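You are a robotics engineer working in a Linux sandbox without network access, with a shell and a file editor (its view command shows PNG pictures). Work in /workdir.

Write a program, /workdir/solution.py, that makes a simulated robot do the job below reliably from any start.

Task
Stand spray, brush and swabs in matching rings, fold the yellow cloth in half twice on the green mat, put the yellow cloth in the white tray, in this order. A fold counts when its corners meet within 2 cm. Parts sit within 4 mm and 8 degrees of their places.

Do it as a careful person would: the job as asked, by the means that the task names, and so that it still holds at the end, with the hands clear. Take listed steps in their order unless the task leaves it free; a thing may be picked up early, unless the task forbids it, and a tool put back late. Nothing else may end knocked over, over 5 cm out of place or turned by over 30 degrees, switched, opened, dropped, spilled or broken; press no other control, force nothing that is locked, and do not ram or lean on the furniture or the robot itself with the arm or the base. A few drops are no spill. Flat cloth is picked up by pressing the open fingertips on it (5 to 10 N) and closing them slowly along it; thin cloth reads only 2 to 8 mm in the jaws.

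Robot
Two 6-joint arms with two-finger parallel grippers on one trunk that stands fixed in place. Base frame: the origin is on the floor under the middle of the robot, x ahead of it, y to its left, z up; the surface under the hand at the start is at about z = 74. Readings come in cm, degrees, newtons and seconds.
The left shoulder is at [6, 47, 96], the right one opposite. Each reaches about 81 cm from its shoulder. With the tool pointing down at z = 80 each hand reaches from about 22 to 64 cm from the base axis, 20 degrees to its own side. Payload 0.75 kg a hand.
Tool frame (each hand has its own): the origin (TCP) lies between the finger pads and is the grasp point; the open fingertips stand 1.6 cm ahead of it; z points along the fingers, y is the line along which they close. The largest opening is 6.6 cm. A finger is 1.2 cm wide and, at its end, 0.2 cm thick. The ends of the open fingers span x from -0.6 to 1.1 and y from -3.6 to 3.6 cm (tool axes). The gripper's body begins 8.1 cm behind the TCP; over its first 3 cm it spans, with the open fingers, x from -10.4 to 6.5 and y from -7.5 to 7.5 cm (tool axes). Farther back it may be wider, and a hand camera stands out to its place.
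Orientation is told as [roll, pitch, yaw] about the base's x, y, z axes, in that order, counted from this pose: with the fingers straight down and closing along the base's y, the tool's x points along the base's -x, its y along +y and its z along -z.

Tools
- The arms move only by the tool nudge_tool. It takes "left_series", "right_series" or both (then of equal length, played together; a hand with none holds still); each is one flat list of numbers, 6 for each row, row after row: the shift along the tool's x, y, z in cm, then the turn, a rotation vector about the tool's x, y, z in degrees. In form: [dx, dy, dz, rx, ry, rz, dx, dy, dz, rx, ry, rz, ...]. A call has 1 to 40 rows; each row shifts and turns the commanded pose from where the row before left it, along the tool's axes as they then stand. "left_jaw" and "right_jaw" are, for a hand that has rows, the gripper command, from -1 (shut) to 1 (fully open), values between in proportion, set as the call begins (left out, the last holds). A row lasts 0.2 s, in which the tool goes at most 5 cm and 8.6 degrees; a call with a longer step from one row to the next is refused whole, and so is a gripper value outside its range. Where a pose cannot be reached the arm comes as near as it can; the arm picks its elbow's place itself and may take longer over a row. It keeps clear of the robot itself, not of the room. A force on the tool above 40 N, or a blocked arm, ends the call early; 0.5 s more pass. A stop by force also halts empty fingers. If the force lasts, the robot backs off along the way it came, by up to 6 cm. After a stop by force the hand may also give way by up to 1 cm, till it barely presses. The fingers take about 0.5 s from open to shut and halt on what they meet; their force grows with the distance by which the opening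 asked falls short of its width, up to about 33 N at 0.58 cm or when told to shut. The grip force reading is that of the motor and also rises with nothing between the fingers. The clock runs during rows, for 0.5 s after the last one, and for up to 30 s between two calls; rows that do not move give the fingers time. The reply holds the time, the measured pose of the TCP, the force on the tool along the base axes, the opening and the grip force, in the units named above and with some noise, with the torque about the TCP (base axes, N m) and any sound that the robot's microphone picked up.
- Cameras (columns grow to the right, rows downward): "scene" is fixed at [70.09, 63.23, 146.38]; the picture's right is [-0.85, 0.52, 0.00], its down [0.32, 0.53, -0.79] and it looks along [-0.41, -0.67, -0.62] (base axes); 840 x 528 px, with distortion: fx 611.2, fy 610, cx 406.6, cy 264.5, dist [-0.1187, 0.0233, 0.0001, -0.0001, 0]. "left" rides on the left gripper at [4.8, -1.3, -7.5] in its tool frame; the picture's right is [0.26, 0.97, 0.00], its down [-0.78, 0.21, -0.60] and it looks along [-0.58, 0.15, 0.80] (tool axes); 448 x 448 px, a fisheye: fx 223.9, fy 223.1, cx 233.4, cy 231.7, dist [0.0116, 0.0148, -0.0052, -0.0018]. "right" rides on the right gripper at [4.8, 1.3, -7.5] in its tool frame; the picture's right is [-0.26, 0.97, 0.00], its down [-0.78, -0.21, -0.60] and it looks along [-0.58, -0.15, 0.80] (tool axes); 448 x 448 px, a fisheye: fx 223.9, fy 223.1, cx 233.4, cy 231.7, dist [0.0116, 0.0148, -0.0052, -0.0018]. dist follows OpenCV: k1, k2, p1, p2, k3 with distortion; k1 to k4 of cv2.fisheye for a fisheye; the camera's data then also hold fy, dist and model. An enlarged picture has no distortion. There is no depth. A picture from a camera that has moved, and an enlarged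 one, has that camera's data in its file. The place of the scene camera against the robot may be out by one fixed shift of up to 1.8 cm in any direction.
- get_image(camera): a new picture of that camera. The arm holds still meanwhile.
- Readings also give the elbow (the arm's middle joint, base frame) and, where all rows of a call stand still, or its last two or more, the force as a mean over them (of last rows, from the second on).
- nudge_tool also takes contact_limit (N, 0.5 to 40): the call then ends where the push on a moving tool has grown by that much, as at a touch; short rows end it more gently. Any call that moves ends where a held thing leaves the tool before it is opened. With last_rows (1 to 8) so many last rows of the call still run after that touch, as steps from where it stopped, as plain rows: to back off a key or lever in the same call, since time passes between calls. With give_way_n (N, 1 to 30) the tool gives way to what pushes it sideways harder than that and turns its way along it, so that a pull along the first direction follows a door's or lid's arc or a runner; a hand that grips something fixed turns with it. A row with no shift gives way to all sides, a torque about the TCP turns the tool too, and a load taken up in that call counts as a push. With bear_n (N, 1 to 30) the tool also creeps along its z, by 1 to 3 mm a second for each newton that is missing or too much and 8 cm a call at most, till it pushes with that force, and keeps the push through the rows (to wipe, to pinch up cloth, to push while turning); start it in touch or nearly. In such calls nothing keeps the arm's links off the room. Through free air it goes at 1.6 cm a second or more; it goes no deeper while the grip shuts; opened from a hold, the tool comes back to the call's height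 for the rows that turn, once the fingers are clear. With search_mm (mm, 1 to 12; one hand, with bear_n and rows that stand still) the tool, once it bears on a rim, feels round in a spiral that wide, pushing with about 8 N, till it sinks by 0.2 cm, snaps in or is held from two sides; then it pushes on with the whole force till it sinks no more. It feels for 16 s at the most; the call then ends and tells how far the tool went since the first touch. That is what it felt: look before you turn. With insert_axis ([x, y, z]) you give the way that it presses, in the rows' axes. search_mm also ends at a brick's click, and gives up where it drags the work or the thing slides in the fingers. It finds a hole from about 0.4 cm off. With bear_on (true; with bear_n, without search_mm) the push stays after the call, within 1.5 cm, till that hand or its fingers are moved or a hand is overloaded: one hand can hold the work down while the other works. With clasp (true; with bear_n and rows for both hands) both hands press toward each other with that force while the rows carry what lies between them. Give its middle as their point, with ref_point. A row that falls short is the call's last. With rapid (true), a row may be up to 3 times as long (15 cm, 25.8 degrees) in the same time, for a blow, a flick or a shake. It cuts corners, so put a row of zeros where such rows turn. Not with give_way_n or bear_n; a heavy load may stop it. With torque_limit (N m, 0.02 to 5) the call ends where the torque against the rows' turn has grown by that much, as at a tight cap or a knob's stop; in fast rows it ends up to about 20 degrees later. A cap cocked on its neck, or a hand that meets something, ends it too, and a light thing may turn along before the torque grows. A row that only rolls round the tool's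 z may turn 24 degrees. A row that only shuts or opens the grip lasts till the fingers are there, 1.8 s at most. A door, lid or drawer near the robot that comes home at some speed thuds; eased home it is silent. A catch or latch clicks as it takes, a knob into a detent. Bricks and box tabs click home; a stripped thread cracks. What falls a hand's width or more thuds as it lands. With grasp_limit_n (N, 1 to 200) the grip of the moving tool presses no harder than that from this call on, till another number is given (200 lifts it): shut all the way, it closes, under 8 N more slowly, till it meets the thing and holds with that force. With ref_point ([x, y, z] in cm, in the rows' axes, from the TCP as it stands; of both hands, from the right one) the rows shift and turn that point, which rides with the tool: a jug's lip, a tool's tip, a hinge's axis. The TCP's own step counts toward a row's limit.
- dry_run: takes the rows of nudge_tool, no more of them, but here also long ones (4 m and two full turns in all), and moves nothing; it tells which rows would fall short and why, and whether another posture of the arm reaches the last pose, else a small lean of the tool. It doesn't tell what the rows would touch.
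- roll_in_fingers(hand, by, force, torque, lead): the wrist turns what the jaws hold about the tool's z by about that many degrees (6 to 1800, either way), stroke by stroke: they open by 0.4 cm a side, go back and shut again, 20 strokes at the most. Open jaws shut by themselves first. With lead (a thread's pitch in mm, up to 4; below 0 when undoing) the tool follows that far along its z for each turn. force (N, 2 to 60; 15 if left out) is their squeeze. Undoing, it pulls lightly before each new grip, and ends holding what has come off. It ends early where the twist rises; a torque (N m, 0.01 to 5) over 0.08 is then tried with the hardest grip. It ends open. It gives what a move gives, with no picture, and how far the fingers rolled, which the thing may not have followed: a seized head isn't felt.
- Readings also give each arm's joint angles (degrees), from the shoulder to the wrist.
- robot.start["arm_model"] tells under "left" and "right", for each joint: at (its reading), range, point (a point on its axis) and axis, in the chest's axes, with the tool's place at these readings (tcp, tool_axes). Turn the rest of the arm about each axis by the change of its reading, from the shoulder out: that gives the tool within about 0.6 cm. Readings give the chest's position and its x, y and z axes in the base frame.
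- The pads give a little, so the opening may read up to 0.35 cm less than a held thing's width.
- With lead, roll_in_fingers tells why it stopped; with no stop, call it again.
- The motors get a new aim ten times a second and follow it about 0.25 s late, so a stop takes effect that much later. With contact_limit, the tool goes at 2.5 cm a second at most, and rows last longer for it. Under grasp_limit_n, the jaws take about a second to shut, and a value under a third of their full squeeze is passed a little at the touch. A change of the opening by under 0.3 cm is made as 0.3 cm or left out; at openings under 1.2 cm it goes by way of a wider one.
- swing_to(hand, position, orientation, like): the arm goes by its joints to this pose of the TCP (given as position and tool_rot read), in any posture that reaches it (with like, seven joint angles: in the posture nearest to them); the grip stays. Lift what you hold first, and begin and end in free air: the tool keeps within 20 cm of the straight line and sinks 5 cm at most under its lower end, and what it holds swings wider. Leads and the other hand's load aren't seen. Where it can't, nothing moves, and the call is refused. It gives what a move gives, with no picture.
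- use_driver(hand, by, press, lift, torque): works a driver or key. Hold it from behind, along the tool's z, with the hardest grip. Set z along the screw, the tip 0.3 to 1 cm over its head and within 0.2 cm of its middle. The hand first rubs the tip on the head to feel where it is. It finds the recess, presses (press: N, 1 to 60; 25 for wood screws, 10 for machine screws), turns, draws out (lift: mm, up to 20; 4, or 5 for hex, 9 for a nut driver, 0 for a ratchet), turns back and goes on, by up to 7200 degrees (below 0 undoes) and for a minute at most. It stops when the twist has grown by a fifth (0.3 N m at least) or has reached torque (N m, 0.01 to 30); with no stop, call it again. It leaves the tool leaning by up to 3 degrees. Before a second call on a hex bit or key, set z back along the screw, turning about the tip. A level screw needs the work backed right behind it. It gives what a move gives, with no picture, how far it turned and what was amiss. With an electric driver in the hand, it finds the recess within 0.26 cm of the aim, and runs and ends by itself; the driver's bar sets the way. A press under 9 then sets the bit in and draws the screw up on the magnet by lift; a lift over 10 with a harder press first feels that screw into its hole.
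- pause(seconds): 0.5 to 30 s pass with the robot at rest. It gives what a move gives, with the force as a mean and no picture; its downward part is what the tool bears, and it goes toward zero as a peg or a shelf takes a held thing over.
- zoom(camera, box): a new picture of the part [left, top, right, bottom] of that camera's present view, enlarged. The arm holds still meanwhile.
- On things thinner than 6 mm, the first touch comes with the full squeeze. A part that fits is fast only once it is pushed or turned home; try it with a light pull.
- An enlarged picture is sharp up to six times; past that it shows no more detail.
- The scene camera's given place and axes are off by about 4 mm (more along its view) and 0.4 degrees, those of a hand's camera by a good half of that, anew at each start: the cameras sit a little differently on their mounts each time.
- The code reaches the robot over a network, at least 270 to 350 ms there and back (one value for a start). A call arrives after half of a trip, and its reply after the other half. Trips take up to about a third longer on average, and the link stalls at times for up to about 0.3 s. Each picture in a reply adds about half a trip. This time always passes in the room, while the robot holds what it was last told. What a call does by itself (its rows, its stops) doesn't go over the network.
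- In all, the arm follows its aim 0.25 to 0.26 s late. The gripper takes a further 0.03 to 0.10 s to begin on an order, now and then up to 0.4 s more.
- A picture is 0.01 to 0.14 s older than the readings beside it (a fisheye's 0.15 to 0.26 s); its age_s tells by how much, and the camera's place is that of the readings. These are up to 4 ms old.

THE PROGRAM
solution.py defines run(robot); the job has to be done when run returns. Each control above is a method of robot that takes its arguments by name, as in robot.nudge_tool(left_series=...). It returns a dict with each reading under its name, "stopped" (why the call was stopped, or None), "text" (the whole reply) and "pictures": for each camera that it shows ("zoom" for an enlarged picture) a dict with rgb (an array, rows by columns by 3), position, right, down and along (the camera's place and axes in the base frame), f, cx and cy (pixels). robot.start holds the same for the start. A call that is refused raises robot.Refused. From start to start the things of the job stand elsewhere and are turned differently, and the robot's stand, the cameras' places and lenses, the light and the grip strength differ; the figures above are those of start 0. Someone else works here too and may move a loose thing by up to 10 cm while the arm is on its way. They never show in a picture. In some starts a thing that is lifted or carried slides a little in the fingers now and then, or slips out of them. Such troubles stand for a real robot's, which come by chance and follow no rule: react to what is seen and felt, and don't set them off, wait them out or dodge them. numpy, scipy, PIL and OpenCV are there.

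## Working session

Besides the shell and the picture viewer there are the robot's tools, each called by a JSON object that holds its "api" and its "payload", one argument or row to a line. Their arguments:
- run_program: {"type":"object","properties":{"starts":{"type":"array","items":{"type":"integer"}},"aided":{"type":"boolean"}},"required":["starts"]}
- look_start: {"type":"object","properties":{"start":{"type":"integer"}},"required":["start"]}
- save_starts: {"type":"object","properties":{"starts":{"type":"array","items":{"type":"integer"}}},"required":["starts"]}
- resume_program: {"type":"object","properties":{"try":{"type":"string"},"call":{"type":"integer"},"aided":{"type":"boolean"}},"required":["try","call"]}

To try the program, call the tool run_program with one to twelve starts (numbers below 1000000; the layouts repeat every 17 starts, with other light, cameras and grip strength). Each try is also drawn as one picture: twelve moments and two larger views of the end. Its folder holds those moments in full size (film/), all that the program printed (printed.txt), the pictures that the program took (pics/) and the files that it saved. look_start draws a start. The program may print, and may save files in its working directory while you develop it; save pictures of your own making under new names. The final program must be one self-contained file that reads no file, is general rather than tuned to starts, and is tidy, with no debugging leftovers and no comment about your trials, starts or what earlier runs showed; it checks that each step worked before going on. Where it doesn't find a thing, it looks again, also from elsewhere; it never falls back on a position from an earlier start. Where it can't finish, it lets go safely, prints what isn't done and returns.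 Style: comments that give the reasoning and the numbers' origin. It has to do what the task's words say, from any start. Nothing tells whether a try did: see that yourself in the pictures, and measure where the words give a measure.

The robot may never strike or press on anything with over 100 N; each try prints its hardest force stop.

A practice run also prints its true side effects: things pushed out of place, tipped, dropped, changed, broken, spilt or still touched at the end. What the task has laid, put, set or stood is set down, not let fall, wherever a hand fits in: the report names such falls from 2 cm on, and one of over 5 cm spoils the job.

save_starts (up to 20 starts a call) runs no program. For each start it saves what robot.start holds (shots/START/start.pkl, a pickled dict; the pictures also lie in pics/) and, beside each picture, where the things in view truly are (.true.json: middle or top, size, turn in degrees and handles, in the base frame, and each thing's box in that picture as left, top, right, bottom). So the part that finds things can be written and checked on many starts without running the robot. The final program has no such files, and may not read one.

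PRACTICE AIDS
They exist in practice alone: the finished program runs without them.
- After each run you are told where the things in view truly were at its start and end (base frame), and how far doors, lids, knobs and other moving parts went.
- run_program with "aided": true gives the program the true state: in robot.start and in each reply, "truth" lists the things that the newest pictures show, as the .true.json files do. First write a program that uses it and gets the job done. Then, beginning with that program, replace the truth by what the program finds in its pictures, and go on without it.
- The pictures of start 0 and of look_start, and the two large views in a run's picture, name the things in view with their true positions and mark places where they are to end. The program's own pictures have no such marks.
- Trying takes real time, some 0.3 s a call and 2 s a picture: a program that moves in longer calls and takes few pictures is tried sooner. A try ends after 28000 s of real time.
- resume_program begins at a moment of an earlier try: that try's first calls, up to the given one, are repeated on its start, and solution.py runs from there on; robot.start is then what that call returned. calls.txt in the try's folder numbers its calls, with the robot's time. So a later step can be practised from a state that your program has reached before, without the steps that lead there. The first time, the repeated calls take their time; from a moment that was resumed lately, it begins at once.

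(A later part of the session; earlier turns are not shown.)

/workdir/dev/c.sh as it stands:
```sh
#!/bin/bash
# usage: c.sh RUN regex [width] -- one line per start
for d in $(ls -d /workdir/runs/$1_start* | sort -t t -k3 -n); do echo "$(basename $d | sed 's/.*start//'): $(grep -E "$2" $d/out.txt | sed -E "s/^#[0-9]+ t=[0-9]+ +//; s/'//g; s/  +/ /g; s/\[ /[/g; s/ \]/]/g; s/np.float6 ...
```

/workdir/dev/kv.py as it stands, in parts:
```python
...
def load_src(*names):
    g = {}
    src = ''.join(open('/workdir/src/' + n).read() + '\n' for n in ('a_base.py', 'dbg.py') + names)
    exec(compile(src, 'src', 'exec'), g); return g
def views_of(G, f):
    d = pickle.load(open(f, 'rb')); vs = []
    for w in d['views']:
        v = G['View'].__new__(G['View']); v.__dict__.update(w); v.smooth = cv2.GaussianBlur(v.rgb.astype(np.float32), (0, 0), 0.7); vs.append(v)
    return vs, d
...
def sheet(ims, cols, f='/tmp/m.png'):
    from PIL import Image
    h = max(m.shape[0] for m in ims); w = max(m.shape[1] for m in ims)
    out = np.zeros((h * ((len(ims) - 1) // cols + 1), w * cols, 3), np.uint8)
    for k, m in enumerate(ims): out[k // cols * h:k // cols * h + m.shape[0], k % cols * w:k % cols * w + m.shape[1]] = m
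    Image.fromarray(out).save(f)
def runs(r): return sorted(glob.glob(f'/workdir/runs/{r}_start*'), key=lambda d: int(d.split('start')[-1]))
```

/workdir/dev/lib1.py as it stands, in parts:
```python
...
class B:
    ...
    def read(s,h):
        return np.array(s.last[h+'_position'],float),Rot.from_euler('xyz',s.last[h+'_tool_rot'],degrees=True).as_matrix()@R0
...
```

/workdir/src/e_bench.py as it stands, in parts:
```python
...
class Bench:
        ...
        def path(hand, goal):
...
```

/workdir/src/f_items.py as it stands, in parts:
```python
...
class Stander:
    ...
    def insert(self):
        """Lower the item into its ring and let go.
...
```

{"api": "run_program", "payload": {
  "starts": [1,20,45,53,74,95,106,134,152],
  "aided": true
}}

```text
start 1: the program ran to its end; ended at 278 s after 154 calls; force stops 0; side effects: none; picture: runs/042_start1/film.png
truly, at the start (base frame, cm): screen spray middle [67.2, -24.4, 79.6], turned -13.0 degrees; dust brush middle [61.3, -25.4, 78.2], turned -84.0 degrees; swab tube middle [62.6, -31.8, 78.0], turned 173.0 degrees; yellow cloth middle [46.0, 10.0, 74.3], its own corners [[29.6, 26.9, 74.3], [29.3, -5.4, 74.3], [61.6, -6.2, 74.3], [61.8, 26.1, 74.3]], 100% lying open; green mat top [47.3, 8.0, 74.2], turned 90.0 degrees; white tray top [39.1, -25.0, 74.4], turned 90.0 degrees; white tray middle [41.8, -25.0, 75.7], turned -90.0 degrees; battery cell middle [38.8, -43.0, 75.5], turned 90.0 degrees; battery cell middle [34.8, -43.0, 75.5], turned -90.0 degrees; battery cell middle [42.8, -43.0, 75.5], turned 90.0 degrees; battery cell middle [46.8, -43.0, 75.5], turned -90.0 degrees; cell rest middle [44.8, -43.0, 74.5], turned -90.0 degrees; battery cell middle [50.8,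 -43.0, 75.5], turned -90.0 degrees; battery cell middle [54.8, -43.0, 75.5], turned 90.0 degrees
truly, at the end (base frame, cm): screen spray middle [67.2, -24.4, 79.6], turned -13.0 degrees; dust brush middle [61.3, -25.4, 78.2], turned -84.0 degrees; swab tube middle [62.6, -31.8, 78.0], turned 173.0 degrees; yellow cloth middle [48.8, 10.9, 74.7], its own corners [[37.6, 28.9, 74.4], [36.8, -3.3, 74.3], [59.0, -6.1, 74.3], [59.5, 25.9, 74.3]], 73% lying open; green mat top [47.3, 8.0, 74.2], turned 90.0 degrees; white tray top [39.1, -25.0, 74.4], turned 90.0 degrees; white tray middle [41.8, -25.0, 75.7], turned -90.0 degrees; port board middle [48.8, 58.8, 75.6], turned -90.0 degrees; module rest middle [53.3, 63.0, 74.7], turned -90.0 degrees; phone battery middle [48.7, 65.4, 75.7], turned -90.0 degrees; cell rest middle [44.8, -43.0, 74.5], turned -90.0 degrees; battery cell middle [54.8, -43.0, 75.5], turned 90.0 degrees; battery cell middle [42.8, -43.0, 75.5], turned 90.0 degrees; battery cell middle [38.8, -43.0, 75.5], turned 90.0 degrees; battery cell middle [34.8, -43.0, 75.5], turned -90.0 degrees

start 20: the program ran to its end; ended at 280 s after 155 calls; force stops 0; side effects: none; picture: runs/042_start20/film.png
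truly, at the start (base frame, cm): screen spray middle [63.0, -22.0, 79.6], turned 85.0 degrees; dust brush middle [58.3, -20.8, 78.2], turned 3.0 degrees; swab tube middle [67.3, -28.1, 78.0], turned 127.0 degrees; yellow cloth middle [45.0, 7.6, 74.3], its own corners [[26.7, 22.7, 74.3], [30.0, -9.4, 74.3], [62.2, -6.9, 74.3], [58.9, 25.3, 74.3]], 100% lying open; green mat top [47.3, 8.0, 74.2], turned 90.0 degrees; white tray top [39.1, -25.0, 74.4], turned 90.0 degrees; white tray middle [41.8, -25.0, 75.7], turned -90.0 degrees; battery cell middle [34.8, -43.0, 75.5], turned -90.0 degrees; battery cell middle [38.8, -43.0, 75.5], turned 90.0 degrees; battery cell middle [42.8, -43.0, 75.5], turned 90.0 degrees; battery cell middle [46.8, -43.0, 75.5], turned -90.0 degrees; cell rest middle [44.8, -43.0, 74.5], turned -90.0 degrees; battery cell middle [50.8, -43.0, 75.5], turned -90.0 degrees; battery cell middle [54.8, -43.0, 75.5], turned 90.0 degrees
truly, at the end (base frame, cm): screen spray middle [63.0, -22.0, 79.6], turned 85.0 degrees; dust brush middle [58.3, -20.8, 78.2], turned 3.0 degrees; swab tube middle [67.3, -28.1, 78.0], turned 127.0 degrees; yellow cloth middle [46.4, 6.9, 74.6], its own corners [[28.8, 20.8, 74.3], [37.6, -10.5, 74.3], [61.2, -7.0, 74.3], [56.0, 24.6, 74.3]], 82% lying open; green mat top [47.3, 8.0, 74.2], turned 90.0 degrees; white tray top [39.1, -25.0, 74.4], turned 90.0 degrees; white tray middle [41.8, -25.0, 75.7], turned -90.0 degrees; battery cell middle [50.8, -43.0, 75.5], turned -90.0 degrees; battery cell middle [46.8, -43.0, 75.5], turned -90.0 degrees; battery cell middle [54.8, -43.0, 75.5], turned 90.0 degrees; cell rest middle [44.8, -43.0, 74.5], turned -90.0 degrees; battery cell middle [42.8, -43.0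, 75.5], turned 90.0 degrees; battery cell middle [38.8, -43.0, 75.5], turned 90.0 degrees; port board middle [48.8, 58.8, 75.6], turned -90.0 degrees; loudspeaker middle [54.7, 58.8, 75.7], turned -90.0 degrees; battery cell middle [34.8, -43.0, 75.5], turned -90.0 degrees

start 45: the program ran to its end; ended at 299 s after 157 calls; force stops 0; side effects: none; picture: runs/042_start45/film.png
truly, at the start (base frame, cm): screen spray middle [59.4, -21.9, 79.6], turned -11.0 degrees; dust brush middle [61.1, -36.8, 78.2], turned 155.0 degrees; swab tube middle [58.9, -27.8, 78.0], turned -26.0 degrees; yellow cloth middle [45.3, 7.2, 74.3], its own corners [[26.5, 21.6, 74.3], [31.0, -10.4, 74.3], [63.0, -6.6, 74.3], [58.5, 25.4, 74.3]], 100% lying open; green mat top [47.3, 8.0, 74.2], turned 90.0 degrees; white tray top [39.1, -25.0, 74.4], turned 90.0 degrees; minus contact middle [35.6, -83.1, 75.5], turned -90.0 degrees; bridge contact middle [42.2, -83.1, 75.5], turned -90.0 degrees; contact rest middle [44.8, -85.5, 74.5], turned -90.0 degrees; lower battery shell middle [44.8, -64.0, 74.6], turned -90.0 degrees; upper battery shell middle [56.3, -64.0, 74.7], turned -90.0 degrees; battery cell middle [34.8, -43.0, 75.5], turned -90.0 degrees; white tray middle [41.8, -25.0, 75.7], turned -90.0 degrees; battery cell middle [38.8, -43.0, 75.5], turned 90.0 degrees; battery cell middle [42.8, -43.0, 75.5], turned 90.0 degrees
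truly, at the end (base frame, cm): screen spray middle [59.4, -21.9, 79.6], turned -11.0 degrees; dust brush middle [61.1, -36.8, 78.2], turned 155.0 degrees; swab tube middle [58.9, -27.8, 78.0], turned -26.0 degrees; yellow cloth middle [46.9, 7.3, 74.5], its own corners [[30.4, 21.5, 74.3], [36.4, -10.3, 74.3], [62.7, -5.7, 74.3], [56.2, 25.2, 74.3]], 85% lying open; green mat top [47.3, 8.0, 74.2], turned 90.0 degrees; white tray top [39.1, -25.0, 74.4], turned 90.0 degrees; white tray middle [41.8, -25.0, 75.7], turned -90.0 degrees; battery cell middle [50.8, -43.0, 75.5], turned -90.0 degrees; battery cell middle [54.8, -43.0, 75.5], turned 90.0 degrees; battery cell middle [46.8, -43.0, 75.5], turned -90.0 degrees; cell rest middle [44.8, -43.0, 74.5], turned -90.0 degrees; battery cell middle [42.8, -43.0, 75.5], turned 90.0 degrees; port board middle [48.8, 58.8, 75.6], turned -90.0 degrees; battery cell middle [38.8, -43.0, 75.5], turned 90.0 degrees; loudspeaker middle [54.7, 58.8, 75.7], turned -90.0 degrees; battery cell middle [34.8, -43.0, 75.5], turned -90.0 degrees

start 53: the program ran to its end; ended at 237 s after 137 calls; force stops 0; side effects: none; picture: runs/042_start53/film.png
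truly, at the start (base frame, cm): screen spray middle [71.4, -23.9, 79.6], turned 0.0 degrees; dust brush middle [58.7, -35.9, 78.2], turned -178.0 degrees; swab tube middle [58.8, -26.3, 78.0], turned -145.0 degrees; yellow cloth middle [50.5, -1.5, 74.3], its own corners [[31.9, 13.1, 74.3], [35.9, -18.9, 74.3], [68.0, -15.5, 74.3], [64.0, 16.5, 74.3]], 100% lying open; green mat top [47.3, -2.0, 74.2], turned 90.0 degrees; white tray top [39.1, -35.0, 74.4], turned 90.0 degrees; white tray middle [41.8, -35.0, 75.7], turned -90.0 degrees; battery cell middle [42.8, -53.0, 75.5], turned 90.0 degrees; battery cell middle [46.8, -53.0, 75.5], turned -90.0 degrees; battery cell middle [38.8, -53.0, 75.5], turned 90.0 degrees; battery cell middle [50.8, -53.0, 75.5], turned -90.0 degrees; cell rest middle [44.8, -53.0, 74.5], turned -90.0 degrees; battery cell middle [34.8, -53.0, 75.5], turned -90.0 degrees; battery cell middle [54.8, -53.0, 75.5], turned 90.0 degrees
truly, at the end (base frame, cm): screen spray middle [71.4, -23.9, 79.6], turned 0.0 degrees; dust brush middle [58.7, -35.9, 78.2], turned -178.0 degrees; swab tube middle [58.8, -26.3, 78.0], turned -145.0 degrees; yellow cloth middle [50.4, -1.5, 74.6], its own corners [[33.1, 12.1, 74.3], [41.8, -18.9, 74.3], [63.4, -16.5, 74.3], [61.7, 15.7, 74.3]], 82% lying open; white tray top [39.1, -35.0, 74.4], turned 90.0 degrees; white tray middle [41.8, -35.0, 75.7], turned -90.0 degrees; battery cell middle [50.8, -53.0, 75.5], turned -90.0 degrees; battery cell middle [54.8, -53.0, 75.5], turned 90.0 degrees; cell rest middle [44.8, -53.0, 74.5], turned -90.0 degrees; battery cell middle [38.8, -53.0, 75.5], turned 90.0 degrees; battery cell middle [34.8, -53.0, 75.5], turned -90.0 degrees

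start 74: the program ran to its end; ended at 280 s after 156 calls; force stops 0; side effects: none; picture: runs/042_start74/film.png
truly, at the start (base frame, cm): screen spray middle [61.7, -24.2, 79.6], turned 8.0 degrees; dust brush middle [62.6, -29.8, 78.2], turned 40.0 degrees; swab tube middle [70.8, -25.1, 78.0], turned -26.0 degrees; yellow cloth middle [49.1, 4.6, 74.3], its own corners [[30.7, 19.5, 74.3], [34.2, -12.6, 74.3], [66.4, -9.7, 74.3], [62.9, 22.4, 74.3]], 100% lying open; green mat top [47.3, 8.0, 74.2], turned 90.0 degrees; white tray top [39.1, -25.0, 74.4], turned 90.0 degrees; battery cell middle [38.8, -43.0, 75.5], turned 90.0 degrees; battery cell middle [42.8, -43.0, 75.5], turned 90.0 degrees; white tray middle [41.8, -25.0, 75.7], turned -90.0 degrees; battery cell middle [34.8, -43.0, 75.5], turned -90.0 degrees; battery cell middle [46.8, -43.0, 75.5], turned -90.0 degrees; cell rest middle [44.8, -43.0, 74.5], turned -90.0 degrees; battery cell middle [50.8, -43.0, 75.5], turned -90.0 degrees; battery cell middle [54.8, -43.0, 75.5], turned 90.0 degrees; lower battery shell middle [44.8, -64.0, 74.6], turned -90.0 degrees
truly, at the end (base frame, cm): screen spray middle [61.7, -24.2, 79.6], turned 8.0 degrees; dust brush middle [62.6, -29.8, 78.2], turned 40.0 degrees; swab tube middle [70.8, -25.1, 78.0], turned -26.0 degrees; yellow cloth middle [51.7, 4.5, 74.7], its own corners [[36.0, 18.9, 74.4], [42.9, -12.4, 74.3], [65.0, -9.8, 74.3], [60.5, 21.6, 74.3]], 76% lying open; green mat top [47.3, 8.0, 74.2], turned 90.0 degrees; white tray top [39.1, -25.0, 74.4], turned 90.0 degrees; white tray middle [41.8, -25.0, 75.7], turned -90.0 degrees; battery cell middle [54.8, -43.0, 75.5], turned 90.0 degrees; battery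 cell middle [50.8, -43.0, 75.5], turned -90.0 degrees; battery cell middle [46.8, -43.0, 75.5], turned -90.0 degrees; cell rest middle [44.8, -43.0, 74.5], turned -90.0 degrees; battery cell middle [42.8, -43.0, 75.5], turned 90.0 degrees; battery cell middle [38.8, -43.0, 75.5], turned 90.0 degrees; battery cell middle [34.8, -43.0, 75.5], turned -90.0 degrees; port board middle [48.8, 58.8, 75.6], turned -90.0 degrees; loudspeaker middle [54.7, 58.8, 75.7], turned -90.0 degrees

start 95: the program ran to its end; ended at 272 s after 157 calls; force stops 0; side effects: none; picture: runs/042_start95/film.png
truly, at the start (base frame, cm): screen spray middle [68.1, -14.7, 79.6], turned 152.0 degrees; dust brush middle [72.3, -28.3, 78.2], turned -13.0 degrees; swab tube middle [62.2, -30.9, 78.0], turned -96.0 degrees; yellow cloth middle [45.4, 7.4, 74.3], its own corners [[27.6, 23.0, 74.3], [29.9, -9.2, 74.3], [62.2, -7.6, 74.3], [59.8, 24.7, 74.3]], 100% lying open; green mat top [47.3, 8.0, 74.2], turned 90.0 degrees; white tray top [39.1, -25.0, 74.4], turned 90.0 degrees; white tray middle [41.8, -25.0, 75.7], turned -90.0 degrees; battery cell middle [38.8, -43.0, 75.5], turned 90.0 degrees; battery cell middle [42.8, -43.0, 75.5], turned 90.0 degrees; battery cell middle [34.8, -43.0, 75.5], turned -90.0 degrees; battery cell middle [46.8, -43.0, 75.5], turned -90.0 degrees; cell rest middle [44.8, -43.0, 74.5], turned -90.0 degrees; battery cell middle [50.8, -43.0, 75.5], turned -90.0 degrees; battery cell middle [54.8, -43.0, 75.5], turned 90.0 degrees; lower battery shell middle [44.8, -64.0, 74.6], turned -90.0 degrees
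truly, at the end (base frame, cm): screen spray middle [68.1, -14.7, 79.6], turned 152.0 degrees; dust brush middle [72.3, -28.3, 78.2], turned -13.0 degrees; swab tube middle [62.2, -30.9, 78.0], turned -96.0 degrees; yellow cloth middle [47.7, 7.6, 74.7], its own corners [[34.0, 23.3, 74.4], [38.5, -8.5, 74.3], [61.0, -7.3, 74.3], [55.5, 24.1, 74.3]], 72% lying open; green mat top [47.3, 8.0, 74.2], turned 90.0 degrees; white tray middle [41.8, -25.0, 75.7], turned -90.0 degrees; battery cell middle [50.8, -43.0, 75.5], turned -90.0 degrees; battery cell middle [54.8, -43.0, 75.5], turned 90.0 degrees; battery cell middle [46.8, -43.0, 75.5], turned -90.0 degrees; cell rest middle [44.8, -43.0, 74.5], turned -90.0 degrees; battery cell middle [42.8, -43.0, 75.5], turned 90.0 degrees; battery cell middle [38.8, -43.0, 75.5], turned 90.0 degrees; loudspeaker middle [54.7, 58.8, 75.7], turned -90.0 degrees; battery cell middle [34.8, -43.0, 75.5], turned -90.0 degrees; module rest middle [53.3, 63.0, 74.7], turned -90.0 degrees

start 106: the program ran to its end; ended at 285 s after 154 calls; force stops 0; side effects: none; picture: runs/042_start106/film.png
truly, at the start (base frame, cm): screen spray middle [63.7, -40.5, 79.6], turned -136.0 degrees; dust brush middle [59.7, -25.6, 78.2], turned -145.0 degrees; swab tube middle [68.8, -22.4, 78.0], turned -136.0 degrees; yellow cloth middle [47.5, 6.2, 74.3], its own corners [[29.7, 21.9, 74.3], [32.0, -10.4, 74.3], [64.2, -8.8, 74.3], [62.0, 23.4, 74.3]], 100% lying open; green mat top [47.3, 3.0, 74.2], turned 90.0 degrees; white tray top [39.1, -30.0, 74.4], turned 90.0 degrees; minus contact middle [35.6, -88.1, 75.5], turned -90.0 degrees; bridge contact middle [42.2, -88.1, 75.5], turned -90.0 degrees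; lower battery shell middle [44.8, -69.0, 74.6], turned -90.0 degrees; contact rest middle [44.8, -90.5, 74.5], turned -90.0 degrees; battery cell middle [34.8, -48.0, 75.5], turned -90.0 degrees; upper battery shell middle [56.3, -69.0, 74.7], turned -90.0 degrees; battery cell middle [38.8, -48.0, 75.5], turned 90.0 degrees
truly, at the end (base frame, cm): screen spray middle [63.7, -40.5, 79.6], turned -136.0 degrees; dust brush middle [59.7, -25.6, 78.2], turned -145.0 degrees; swab tube middle [68.8, -22.4, 78.0], turned -136.0 degrees; yellow cloth middle [47.8, 6.2, 74.5], its own corners [[31.7, 21.7, 74.3], [35.8, -10.5, 74.3], [62.9, -8.4, 74.3], [59.6, 23.4, 74.3]], 89% lying open; green mat top [47.3, 3.0, 74.2], turned 90.0 degrees; white tray top [39.1, -30.0, 74.4], turned 90.0 degrees; white tray middle [41.8, -30.0, 75.7], turned -90.0 degrees; port board middle [48.8, 53.8, 75.6], turned -90.0 degrees; module rest middle [53.3, 58.0, 74.7], turned -90.0 degrees; battery cell middle [50.8, -48.0, 75.5], turned -90.0 degrees; battery cell middle [46.8, -48.0, 75.5], turned -90.0 degrees; battery cell middle [54.8, -48.0, 75.5], turned 90.0 degrees; cell rest middle [44.8, -48.0, 74.5], turned -90.0 degrees; battery cell middle [42.8, -48.0, 75.5], turned 90.0 degrees; link strip middle [59.3, 58.4, 75.6], turned -90.0 degrees; phone battery middle [48.7, 60.4, 75.7], turned -90.0 degrees

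start 134: the program ran to its end; ended at 271 s after 154 calls; force stops 0; side effects: none; picture: runs/042_start134/film.png
truly, at the start (base frame, cm): screen spray middle [65.6, -42.1, 79.6], turned 99.0 degrees; dust brush middle [62.4, -29.7, 78.2], turned -149.0 degrees; swab tube middle [59.4, -42.3, 78.0], turned 51.0 degrees; yellow cloth middle [46.4, 0.3, 74.3], its own corners [[29.2, 16.6, 74.3], [30.3, -15.7, 74.3], [62.6, -15.3, 74.3], [61.5, 17.0, 74.3]], 100% lying open; green mat top [47.3, -2.0, 74.2], turned 90.0 degrees; white tray top [39.1, -35.0, 74.4], turned 90.0 degrees; white tray middle [41.8, -35.0, 75.7], turned -90.0 degrees; battery cell middle [34.8, -53.0, 75.5], turned -90.0 degrees; battery cell middle [38.8, -53.0, 75.5], turned 90.0 degrees; battery cell middle [42.8, -53.0, 75.5], turned 90.0 degrees; battery cell middle [46.8, -53.0, 75.5], turned -90.0 degrees; cell rest middle [44.8, -53.0, 74.5], turned -90.0 degrees; battery cell middle [50.8, -53.0, 75.5], turned -90.0 degrees; battery cell middle [54.8, -53.0, 75.5], turned 90.0 degrees
truly, at the end (base frame, cm): screen spray middle [65.6, -42.1, 79.6], turned 99.0 degrees; dust brush middle [62.4, -29.7, 78.2], turned -149.0 degrees; swab tube middle [59.4, -42.3, 78.0], turned 51.0 degrees; yellow cloth middle [46.0, 0.4, 74.6], its own corners [[33.2, 17.8, 74.3], [32.0, -14.6, 74.3], [58.6, -15.7, 74.3], [57.3, 16.4, 74.3]], 84% lying open; green mat top [47.3, -2.0, 74.2], turned 90.0 degrees; white tray top [39.1, -35.0, 74.4], turned 90.0 degrees; white tray middle [41.8, -35.0, 75.7], turned -90.0 degrees; port board middle [48.8, 48.8, 75.6], turned -90.0 degrees; battery cell middle [46.8, -53.0, 75.5], turned -90.0 degrees; battery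 cell middle [50.8, -53.0, 75.5], turned -90.0 degrees; cell rest middle [44.8, -53.0, 74.5], turned -90.0 degrees; battery cell middle [42.8, -53.0, 75.5], turned 90.0 degrees; battery cell middle [54.8, -53.0, 75.5], turned 90.0 degrees; battery cell middle [38.8, -53.0, 75.5], turned 90.0 degrees; module rest middle [53.3, 53.0, 74.7], turned -90.0 degrees; battery cell middle [34.8, -53.0, 75.5], turned -90.0 degrees

start 152: the program ran to its end; ended at 212 s after 120 calls; force stops 0; side effects: none; picture: runs/042_start152/film.png
truly, at the start (base frame, cm): screen spray middle [60.2, -24.7, 79.6], turned 162.0 degrees; dust brush middle [66.1, -20.2, 78.2], turned 82.0 degrees; swab tube middle [71.7, -24.4, 78.0], turned -24.0 degrees; yellow cloth middle [45.5, 6.0, 74.3], its own corners [[27.3, 21.2, 74.3], [30.4, -11.0, 74.3], [62.6, -8.6, 74.3], [59.5, 23.6, 74.3]], 100% lying open; green mat top [47.3, 8.0, 74.2], turned 90.0 degrees; white tray top [39.1, -25.0, 74.4], turned 90.0 degrees; battery cell middle [46.8, -43.0, 75.5], turned -90.0 degrees; battery cell middle [50.8, -43.0, 75.5], turned -90.0 degrees; battery cell middle [42.8, -43.0, 75.5], turned 90.0 degrees; battery cell middle [54.8, -43.0, 75.5], turned 90.0 degrees; white tray middle [41.8, -25.0, 75.7], turned -90.0 degrees; cell rest middle [44.8, -43.0, 74.5], turned -90.0 degrees; battery cell middle [38.8, -43.0, 75.5], turned 90.0 degrees; battery cell middle [34.8, -43.0, 75.5], turned -90.0 degrees; upper battery shell middle [56.3, -64.0, 74.7], turned -90.0 degrees; lower battery shell middle [44.8, -64.0, 74.6], turned -90.0 degrees
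truly, at the end (base frame, cm): screen spray middle [60.2, -24.7, 79.6], turned 162.0 degrees; dust brush middle [66.1, -20.2, 78.2], turned 82.0 degrees; swab tube middle [71.7, -24.4, 78.0], turned -24.0 degrees; yellow cloth middle [45.7, 6.2, 74.7], its own corners [[33.3, 22.6, 74.3], [34.3, -9.7, 74.3], [57.4, -9.7, 74.3], [57.2, 22.4, 74.3]], 77% lying open; green mat top [47.3, 8.0, 74.2], turned 90.0 degrees; white tray middle [41.8, -25.0, 75.7], turned -90.0 degrees; battery cell middle [46.8, -43.0, 75.5], turned -90.0 degrees; battery cell middle [42.8, -43.0, 75.5], turned 90.0 degrees; battery cell middle [50.8, -43.0, 75.5], turned -90.0 degrees; cell rest middle [44.8, -43.0, 74.5], turned -90.0 degrees; battery cell middle [38.8, -43.0, 75.5], turned 90.0 degrees; battery cell middle [54.8, -43.0, 75.5], turned 90.0 degrees; battery cell middle [34.8, -43.0, 75.5], turned -90.0 degrees; module rest middle [53.3, 63.0, 74.7], turned -90.0 degrees
```

```bash
cd /workdir; dev/c.sh 042 ' V |RES|none|Error' 70 "s/RES //; s/len //; s/gap //; s/drawn //; s/miss //"
```

```text
1: V 4.45|0 l .3 32.2 .22 e None [2 -1.5] -.02|0 r -.1 32.3 .29 e None [1.9 -1.2] .22|1 l -.1 28.7 .22 e .9 [1.4 .4] .08|1 r .6 29.3 .34 e -1.9 [2 -1.7] .31|2 l .6 27.3 .82 e None [.8 -1.3] .10|2 r .1 25.6 .35 e None [-.3 -.6] .61|3 l .1 25.0 .8 e None [.5 0] .21|3 r -.4 25.5 .43 e 2.6 [2.8 0] .16|4 l -.4 24.2 .38 e 2.4 [3.3 .1] .00|4 r .45 22.7 .27 e -1.7 [.7 -.2] .06|5 l .45 22.1 .21 e -2.2 [-.1 0] -.21|5 r .9 22.9 .29 e -2.4 [.2 -.8] .17|
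20: V 3.7|0 l .3 32.3 .23 e None [2.3 -1.5] .04|0 r -.1 32.3 .23 e None [1.9 -1.1] .13|1 l -.1 28.6 .27 e -.1 [-.2 -.6] -.17|1 r .6 28.6 .23 e None [.8 .1] .15|2 l .6 28.2 .23 e None [.2 .1] .02|2 r .1 27.5 .27 e .9 [1.1 -0] -.14|3 l .1 27.9 .27 e None [-.1 0] .06|3 r -.4 26.9 .23 e None [.5 0] -.02|4 l -.4 27.9 .23 e None [-.3 -.3] -.02|4 r .45 26.1 .27 e None [.9 0] .08|5 l .45 28.0 .23 e None [-.2 -.8] .03|5 r .9 25.2 .27 e -.7 [1.5 .1] .05|
45: V 5.2|0 l .3 32.2 .21 e None [2 -1.3] -.06|0 r -.1 32.2 .27 e 2.2 [2.3 -1.4] -.01|1 l -.1 28.8 .27 e None [.5 -.1] -.04|1 r .6 28.4 .21 e -.7 [.6 0] .24|2 l .6 28.3 .24 e None [-.1 .1] -.12|2 r .1 27.7 .27 e -.3 [1 -.8] .11|3 l .1 28.4 .24 e None [0 0] .08|3 r -.4 26.5 .78 e 1.4 [-.1 0] .08|4 l -.4 28.4 .27 e .7 [.3 -.6] -.04|4 r .45 26.6 .72 e .4 [1.2 0] .15|5 l .45 27.4 .24 e None [.7 -.5] -.21|5 r .9 26.1 .24 e None [.2 0] .23|
53: V 4.45|0 l .6 32.3 .25 e None [1.8 -1.5] -.04|0 r .1 32.3 .25 e None [1.7 -1.3] .12|1 l .1 29.0 .25 e None [0 -.3] .22|1 r -.4 29.3 .27 e None [-.1 -.5] .07|2 l -.4 28.6 .23 e None [0 -.7] .02|2 r .45 28.7 .22 e None [.1 -.1] -.07|3 l .45 28.0 .23 e None [0 .2] .23|3 r .9 28.6 .31 e None [1.1 -1.3] .02|4 l .9 28.1 .22 e None [-.8 -.1] .07|4 r -.25 26.2 .41 e 2.3 [2.9 -1.6] -.10|none|
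74: V 3.7|0 l .6 32.3 .2 e None [2.6 -1] .11|0 r .1 32.3 .23 e None [2 -1.1] .10|1 l .1 28.7 .2 e 1.1 [1.3 .5] .09|1 r -.4 29.5 .23 e None [1 -1.1] .05|2 l -.4 27.4 .2 e .6 [.3 0] .14|2 r .45 27.3 .23 e None [1.4 0] .30|3 l .45 26.9 .33 e None [.6 -2] .02|3 r .9 25.8 .26 e None [1.5 .1] .33|4 l .9 24.4 .23 e None [.2 0] .00|4 r -.25 24.4 .23 e .8 [.6 0] .21|5 l -.25 24.2 .0 e .4 [.2 0] .36|5 r .3 23.7 .86 e -.3 [1 0] .17|
95: V 5.2|0 l .6 32.2 .26 e None [1.7 -2] .10|0 r .1 32.3 .24 e 1.3 [3.3 -2.2] .04|1 l .1 28.6 .41 e .8 [3 -1.1] .03|1 r -.4 26.6 .24 e 2.4 [1.7 0] .10|2 l -.4 24.3 .94 e -1.0 [.2 -1.2] -.00|2 r .45 24.7 .36 e None [.1 0] .19|3 l .45 22.5 .24 e -1.0 [.4 0] .10|3 r .9 24.8 .24 e -1.3 [.6 0] .11|4 l .9 22.1 .32 e -1.9 [.5 0] -.02|4 r -.25 24.5 .36 e 2.4 [2.7 0] .15|5 l -.25 21.4 .82 e 2.2 [1 0] .01|5 r .3 22.1 .0 e -1.7 [-.4 0] .24|
106: V 4.45|0 l -.4 32.3 .21 e None [1.5 -2.3] -.07|0 r .45 32.2 .21 e None [1.9 -1.3] .11|1 l .45 28.7 .27 e None [.3 0] -.08|1 r .9 28.4 .21 e None [.8 0] -.05|2 l .9 28.3 .21 e None [.3 0] -.11|2 r -.25 27.6 .24 e None [.5 0] .32|3 l -.25 27.9 .24 e None [-.1 -.3] .08|3 r .3 27.2 .21 e None [.1 0] -.13|4 l .3 27.8 .27 e None [-0 -.1] .11|4 r -.1 27.1 .27 e None [.2 0] .04|5 l -.1 27.8 .21 e None [-.1 0] -.03|5 r .6 26.9 .21 e None [.2 0] .28|
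134: V 3.7|0 l -.4 32.3 .0 e None [.2 -0] -.08|0 r .45 32.3 .26 e None [1.9 -1.3] .01|1 l .45 30.8 .18 e None [2 -.5] .04|1 r .9 29.4 .26 e None [.4 -.4] .07|2 l .9 28.7 .22 e None [0 -.9] .10|2 r -.25 28.7 .26 e None [0 -.4] -.11|3 l -.25 27.8 .33 e 1.8 [2 .1] .07|3 r .3 28.3 .22 e None [-.5 -.3] -.08|4 l .3 26.1 .41 e -2.4 [-.1 -1.6] .08|4 r -.1 28.5 .22 e None [0 -.2] .04|5 l -.1 23.4 .33 e .5 [.2 1.2] .11|5 r .6 28.3 .18 e None [-.1 -1.8] .02|
152: V 5.2|0 l -.4 32.3 .22 e None [1.6 -2.1] .09|0 r .45 32.3 .25 e None [1.5 -2] .02|1 l .45 28.6 .19 e None [.8 -.5] .18|1 r .9 29.2 .22 e None [-.1 -1.7] .07|2 l .9 27.3 .22 e None [.2 .2] -.05|2 r -.25 27.5 .31 e .4 [2.1 -2.1] .05|3 l -.25 27.3 .25 e 3.9 [3.5 0] -.17|3 r .3 23.1 .37 e -.4 [.2 .1] -.04|none|none|
```

```bash
cd /workdir; cat > /tmp/a.py <<'E'
import sys; sys.path.insert(0,'/workdir/dev'); from kv import *
G=load_src('b_rig.py','c_mat.py','d_solids.py','e_bench.py','f_items.py','g_cloth.py')
L=np.linalg.norm; ims=[]
for dd in runs('042'):
    txt=open(dd+'/out.txt').read(); nip=re.search(r' V (\S+)',txt)[1]
    for h,ks in (('left',(0,3)),('right',(1,2))):
        (v,),d=views_of(G,sorted(glob.glob(dd+f'/keep_*hover1_{h}.pkl'))[0]); C=np.array(d['truth']['own_corners']); C[:,2]=74.4
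        al=G['unit'](C[ks[1]]-C[ks[0]]); mid=C.mean(0)
        off=np.mean([G['outermost'](v,C[k],G['unit'](C[k]-mid),2.0)-C[k] for k in ks],0)
        (w,),e=views_of(G,sorted(glob.glob(dd+f'/keep_*nipped_{h}.pkl'))[0]); D=np.array(e['truth']['own_corners']); p=e['point']-off
        r=re.search(r'RES 0 %s (\S+) .*gap (\S+) .*miss (\S+)'%h[0],txt)
        print(dd.split('start')[1],nip,h[0],'bias',r[1],'miss',r[3],'gap',r[2],'xf %.2f'%((p-C[list(ks)].mean(0))@al),'near %.1f far %.1f'%(L(D[ks[0]]-p),L(D[ks[1]]-p)),'e %.1f'%(L(D[ks[1]]-p)-L(D[ks[0]]-p)),'z %.1f'%(p[2]-74.2))
        if len(ims)<8: ims.append(w.rgb)
sheet(ims,4)
E
python3 /tmp/a.py
```

```text
1 4.45 l bias 0.3 miss -0.02 gap 0.22 xf 0.52 near 14.9 far 14.3 e -0.6 z 1.2
1 4.45 r bias -0.1 miss 0.22 gap 0.29 xf 0.12 near 14.5 far 15.0 e 0.5 z 1.8
20 3.7 l bias 0.3 miss 0.04 gap 0.23 xf 0.63 near 14.8 far 14.3 e -0.5 z 2.0
20 3.7 r bias -0.1 miss 0.13 gap 0.23 xf 0.22 near 14.5 far 14.9 e 0.4 z 0.9
45 5.2 l bias 0.3 miss -0.06 gap 0.21 xf 0.61 near 14.9 far 14.3 e -0.5 z 1.6
45 5.2 r bias -0.1 miss -0.01 gap 0.27 xf -0.56 near 13.4 far 15.4 e 2.0 z 1.9
53 4.45 l bias 0.6 miss -0.04 gap 0.25 xf 0.48 near 15.0 far 14.3 e -0.6 z 1.0
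53 4.45 r bias 0.1 miss 0.12 gap 0.25 xf -0.01 near 14.5 far 14.9 e 0.4 z 1.2
74 3.7 l bias 0.6 miss 0.11 gap 0.2 xf 1.25 near 15.2 far 14.2 e -0.9 z 2.4
74 3.7 r bias 0.1 miss 0.10 gap 0.23 xf 0.62 near 14.8 far 14.5 e -0.3 z 1.1
95 5.2 l bias 0.6 miss 0.10 gap 0.26 xf 1.03 near 15.7 far 13.3 e -2.4 z 2.0
95 5.2 r bias 0.1 miss 0.04 gap 0.24 xf -0.05 near 13.0 far 14.1 e 1.2 z 1.5
106 4.45 l bias -0.4 miss -0.07 gap 0.21 xf -0.35 near 14.6 far 14.5 e -0.0 z 1.7
106 4.45 r bias 0.45 miss 0.11 gap 0.21 xf 0.35 near 14.7 far 14.6 e -0.1 z 1.9
134 3.7 l bias -0.4 miss -0.08 gap 0.0 xf -0.29 near 15.9 far 16.7 e 0.8 z 2.5
134 3.7 r bias 0.45 miss 0.01 gap 0.26 xf 0.42 near 14.8 far 14.5 e -0.3 z 1.4
152 5.2 l bias -0.4 miss 0.09 gap 0.22 xf 0.08 near 14.9 far 14.2 e -0.6 z 1.9
152 5.2 r bias 0.45 miss 0.02 gap 0.25 xf 0.78 near 15.5 far 13.5 e -2.0 z 1.5
```

View /tmp/m.png

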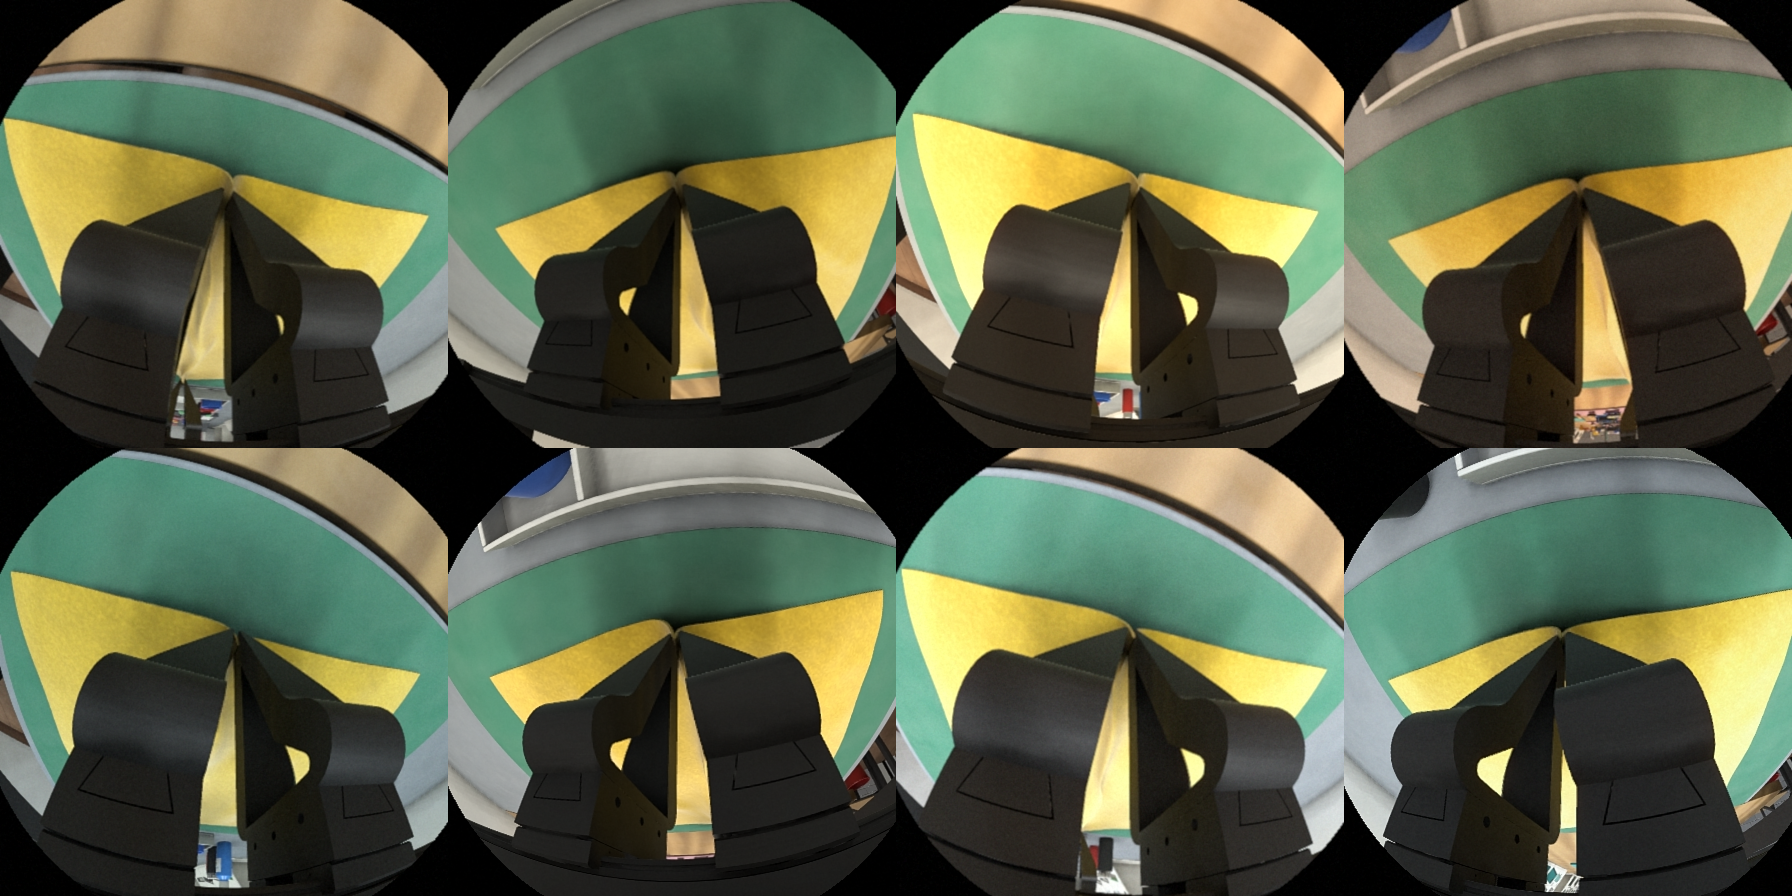

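```bash
cd /workdir/src; cat f_items.py z_items.py
```

```text
# ---------------------------------------------------------------- standing an item in its ring

PAD = np.array([0.0, 0.0, 0.6])   # the middle of the pads' flat ends, in the tool frame
SQUEEZE = 25                      # newtons: firm, and under the full 33 that could dent a thin tube


class Stander:
    """Takes one item with the right hand and stands it in its ring."""

    def __init__(self, bench, item):
        self.bench, self.rig, self.hand, self.item = bench, bench.rig, bench.right, item
        self.held = None   # foot and axis in the tool frame

    def run(self):
        for _ in range(5):
            self.find()
            if self.pick() and self.carry() and self.insert() and self.is_home():
                self.bench.filled.append(self.item)
                return
        raise Trouble(f"the {self.item.name} could not be stood in its ring")

    def find(self):
        for views in self.bench.overviews(self.bench.beyond_tray()):
            if self.bench.see_tray(views):
                self.bench.see_items(views)
                if self.item in self.bench.places:
                    return
        raise Trouble(f"the {self.item.name} or the tray was not found")

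    def grip_pose(self, foot, axes):
        return foot + UP * self.item.grip - axes @ PAD, axes

    def plan_grip(self, foot):
        """The axes and opening that leave most room round the upright item.

        The tool leans 25 degrees or more in the plane of its pads: that gives reach, keeps the pads along
        the item, lifts the housing over its top and shows its foot to the camera.
        """
        hand, others, radial = self.hand, self.bench.obstacles(self.item), bearing(foot - self.hand.shoulder)
        best = -np.inf, None, None
        for yaw in radial + np.arange(-70, 71, 7):
            for lean in range(25, 55, 3):
                pose = self.grip_pose(foot, tool_axes(yaw, lean))
                if not (hand.reaches(pose) and hand.reaches(raised(pose, 8))):
                    continue
                for play in (1.1, 0.8, 0.5):
                    opening = 2 * (self.item.radius + play)
                    room = min(clearance(p, opening, others) for p in (pose, backed(pose, 2), backed(pose, 5)))
                    mark = min(room, 1.2) + 0.6 * play - 0.004 * abs(yaw - radial) - 0.015 * lean
                    if mark > best[0]:
                        best = mark, pose[1], opening
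                        P_ = np.round([room, yaw, lean, play], 1)  # dbg
        if best[1] is None:
            raise Trouble(f"the {self.item.name} is out of reach")
        P('plan', self.item.name, P_)  # dbg
        return best[1:]

    def pick(self):
        """Close in on the item with a fresh look before each step, since it may have been moved."""
        hand, rig, item = self.hand, self.rig, self.item
        foot = self.bench.places[item][0]
        axes, opening = self.plan_grip(foot)
        self.bench.travel({hand: backed(self.grip_pose(foot, axes), 9)}, jaws={hand: opening})
        for back, reach in ((3.0, 1.2), (0.0, 0.6), (0.0, 0.6)):
            foot, _, fit = fit_item([rig.look(hand)], item, foot, UP, (0.8, 0.8, 0.4), 0.5, reach)
            P('see', item.name, foot, round(fit, 2), TRUE(NAMES[item.name]))  # dbg
            if fit < GOOD_FIT:
                return self.withdraw(opening)
            pose = backed(self.grip_pose(foot, axes), back)
            if length(pose[0] - hand.pose[0]) > 1:
                rig.move({hand: [pose]}, step=1.5, hold=1)
            elif length(pose[0] - hand.pose[0]) > 0.4:
                # A short step gets lost in the joints' friction; coming down anew lands within 1 mm.
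                rig.move({hand: [backed(pose, 2), pose]}, step=1.0, hold=1)
        self.held = self.in_hand(foot, UP)
        rig.stay([hand], 4, jaws={hand: 0}, grasp_limit_n=SQUEEZE)
        SHOW('gripped', hand)  # dbg
        return self.holding() or self.withdraw(opening)

    def holding(self):
        """The pads give, so the opening reads up to 0.35 cm under the item's width."""
        return -0.5 < self.hand.opening - 2 * self.item.radius < 0.3

    def withdraw(self, opening):
        """Open and back out along the fingers, the way they came. Returns False, for a step that failed."""
        self.rig.stay([self.hand], 4, jaws={self.hand: opening})
        pose = self.hand.pose
        self.rig.move({self.hand: [raised(backed(pose, 2), 1), raised(backed(pose, 8), 2)]}, step=1.2)
        return False

    def in_hand(self, foot, axis):
        point, axes = self.hand.pose
        return (foot - point) @ axes, axis @ axes

    def in_world(self, pose=None):
        point, axes = pose or self.hand.pose
        return point + axes @ self.held[0], axes @ self.held[1]

    def see_held(self):
        """Measure how the item sits in the fingers now; it may have slid or turned in them."""
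        item, (foot, axis) = self.item, self.in_world()
        view = self.rig.look(self.hand)
        grip, hinge = foot + axis * item.grip, self.hand.pose[1][:, 1]
        fits = []
        # It can only slide along itself and turn in the plane of the pads.
        for slid, turned in [(0, 0)] + [(s, t) for s in (0, 1, -1, 2) for t in (0, -10, 10, -20, 20)][1:]:
            axis = turn(hinge * turned) @ self.in_world()[1]
            fits.append(fit_item([view], item, grip - axis * (item.grip + slid), axis, (0.4, 0.4, 0.4), 5.0, 0.8))
            if fits[-1][2] > 0.85:
                break
        foot, axis, _ = max(fits, key=lambda fitted: fitted[2])
        close = self.rig.enlarge(self.hand, view, [foot, foot + axis * item.grip], item.radius + 0.4)
        foot, axis, fit = fit_item([close], item, foot, axis, (0.4, 0.4, 0.4), 5.0, 0.4)
        new = self.in_hand(foot, axis); P('held', item.name, len(fits), round(fit, 2), 'change', new[0] - self.held[0], np.degrees(new[1] - self.held[1]), TRUE(NAMES[item.name]))  # dbg
        if fit > GOOD_FIT:
            self.held = self.in_hand(foot, axis)

    def upright_pose(self, foot, yaw):
        """The pose, at about that yaw, in which the held item stands upright with its foot at a place."""
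        axes = tool_axes(yaw, np.degrees(np.arctan2(-self.held[1][0], -self.held[1][2])))
        axes = turn_between(axes @ self.held[1], UP) @ axes
        return foot - axes @ self.held[0], axes

    def plan_release(self, foot):
        """The yaw that leaves most room to stand the held item at a place, open the fingers and leave."""
        hand, item = self.hand, self.item
        others, radial = self.bench.obstacles(item), bearing(foot - hand.shoulder)
        others = others[length((others - foot)[:, :2]) > item.rim + 0.1]

        def mark(yaw):
            pose = self.upright_pose(foot, yaw)
            if not (hand.reaches(pose) and hand.reaches(raised(pose, 9))):
                return -np.inf
            room = min(clearance(p, 2 * item.radius + 1.4, others) for p in (pose, raised(pose, 3), backed(pose, 3)))
            return min(room, 1.5) - 0.01 * abs(yaw - radial)

        return max(radial + np.arange(-70, 71, 5), key=mark)

    def carry(self):
        """Bring the item over its ring, no higher than the things on the way ask for."""
        hand, item, ring = self.hand, self.item, self.bench.tray.ring(self.item)
        self.yaw, others = self.plan_release(ring), self.bench.obstacles(item)
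        near = cKDTree(others)
        for height in (6.5, 9.0, 10.5, 13.5):   # over the rings, the swabs, the brush and the spray
            start = raised(hand.pose, TABLE + height - self.in_world()[0][2])
            end = self.upright_pose(at_height(ring, TABLE + height), self.yaw)
            way = [blend(start, end, share) for share in np.linspace(0, 1, 15)]
            if all(clearance(pose, hand.opening, others) > 1.5
                   and near.query(item.surface(*self.in_world(pose)))[0].min() > 1.5 for pose in way):
                break
        P('carry', height, round(self.yaw))  # dbg
        self.rig.move({hand: [start, end]}, step=1.8, hold=1)
        return self.holding()

    def see_ring(self, ring):
        """The ring's foot, from a guess that may be 2 cm off; None if it isn't there."""
        def fitted(view, guess, spread, reach):
            view.block(self.item.surface(*self.in_world()), margin=0.01 * view.f[0])
            x, fit = fit_edges([view], lambda x, view: self.item.ring_outline(guess + x, view.eye), spread, reach)
            P('  ring', guess + x, round(fit, 2))  # dbg
            return guess + x, fit

        view = self.rig.look(self.hand)
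        offsets = [np.zeros(3)] + [heading(angle) * r for r in (1, 2) for angle in np.arange(0, 360, 60 / r)]
        for offset in offsets:
            foot, fit = fitted(view, ring + offset, (0.6, 0.6, 0.3), 0.7)
            if fit > 0.65:
                close = self.rig.enlarge(self.hand, view, [foot, foot + UP * RING_HEIGHT], self.item.rim + 0.6)
                foot, fit = fitted(close, foot, (0.3, 0.3, 0.1), 0.4)
                if fit > 0.65:
                    return foot
        return None

    def lower(self, foot, heights, step, **options):
        """Take the upright item's foot through some heights over a place; returns how far it stays above."""
        self.rig.move({self.hand: [self.upright_pose(foot + UP * h, self.yaw) for h in heights]},
                      step=step, hold=1, **options)
        return self.in_world()[0][2] - foot[2] - heights[-1]

    def insert(self):
        """Lower the item into its ring and let go.

        The ring leaves 0.75 mm of play, and the bevel of the item's foot finds it from 2 mm off. The hand's
        camera sees both, so its own error drops out. A foot that lands on the rim stays behind its aim; it
        is lifted, measured again and tried beside.
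        """
        bench, item = self.bench, self.item
        ring = bench.tray.ring(item)
        for offset in [np.zeros(3)] * 2 + [heading(angle) * 0.17 for angle in (0, 180, 90, 270, 45, 225)]:
            if not self.holding():
                return False
            self.see_held()
            ring = self.see_ring(ring)
            if ring is None:
                # The tray has been moved: look from higher up, and go there.
                self.lower(self.in_world()[0], [TABLE + 13.5 - self.in_world()[0][2]], 1.8)
                if bench.see_tray([self.rig.look(self.hand), self.rig.look()]):
                    self.carry()
                ring = bench.tray.ring(item)
                continue
            self.lower(ring + offset, [max(self.in_world()[0][2] - ring[2], RING_HEIGHT + 2), RING_HEIGHT + 1.2], 0.8)
            seen = self.see_ring(ring)
            if seen is None:
                continue
            ring = seen
            behind = self.lower(ring + offset, [RING_HEIGHT + 0.7, RING_HEIGHT - 0.7], 0.25, pressing=True)
            P('ENTER', item.name, offset[:2], self.in_world()[0] - ring, LOG.calls[-1]['right']['F'])  # dbg
            if behind < 0.45 and self.lower(ring, [1.2], 0.4, pressing=True) < 0.6:
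                # If it sits high in the fingers, these stop over the rim and it slides down the last millimetres.
                tips = self.hand.pose[0] + finger_corners(self.hand.opening, 1) @ self.hand.pose[1].T
                lowest = max(RING_HEIGHT + 0.15 + self.in_world()[0][2] - tips[:, 2].min(), -0.2)
                behind = self.lower(ring, [lowest], 0.4, pressing=True)
                P('HOME', self.in_world()[0] - ring, LOG.calls[-1]['right']['F'])  # dbg
                if behind + lowest < 1.2:
                    self.ring = ring
                    self.rig.ease([self.hand])
                    self.withdraw(2 * item.radius + 1.4)
                    return True
            self.lower(ring, [RING_HEIGHT + 2.4], 0.6)
        raise Trouble(f"the {item.name} would not go into its ring")

    def is_home(self):
        """Whether the top of the item's body shows over its ring, seen from 30 degrees above the table."""
        hand, item = self.hand, self.item
        yaw = bearing(self.ring - hand.shoulder)
        self.bench.travel({hand: (at_height(self.ring, TABLE + 12) - heading(yaw) * 14, tool_axes(yaw, 30))},
                          jaws={hand: FULL_OPENING})
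        top = self.ring + UP * (item.body - 0.5) + np.outer([-0.4, 0, 0.4], heading(yaw + 90))
        home = coloured([self.rig.look(hand)], item.colour, top)
        P('RESULT', self.item.name, home, TRUE(NAMES[self.item.name]), TRUE('white tray'))  # dbg
        return home.any()


def run(robot):
    robot = LOG.wrap(robot); LOG.drawing = False
    try:
        bench = Bench(robot)
        bench.survey()
        bench.rig.move({bench.left: [bench.parked(bench.left)]}, step=4.5)
        for item in ITEMS:
            Stander(bench, item).run()
    except Exception as e:
        import traceback; P('TROUBLE', traceback.format_exc()[-900:])
    finally:
        LOG.save()
```

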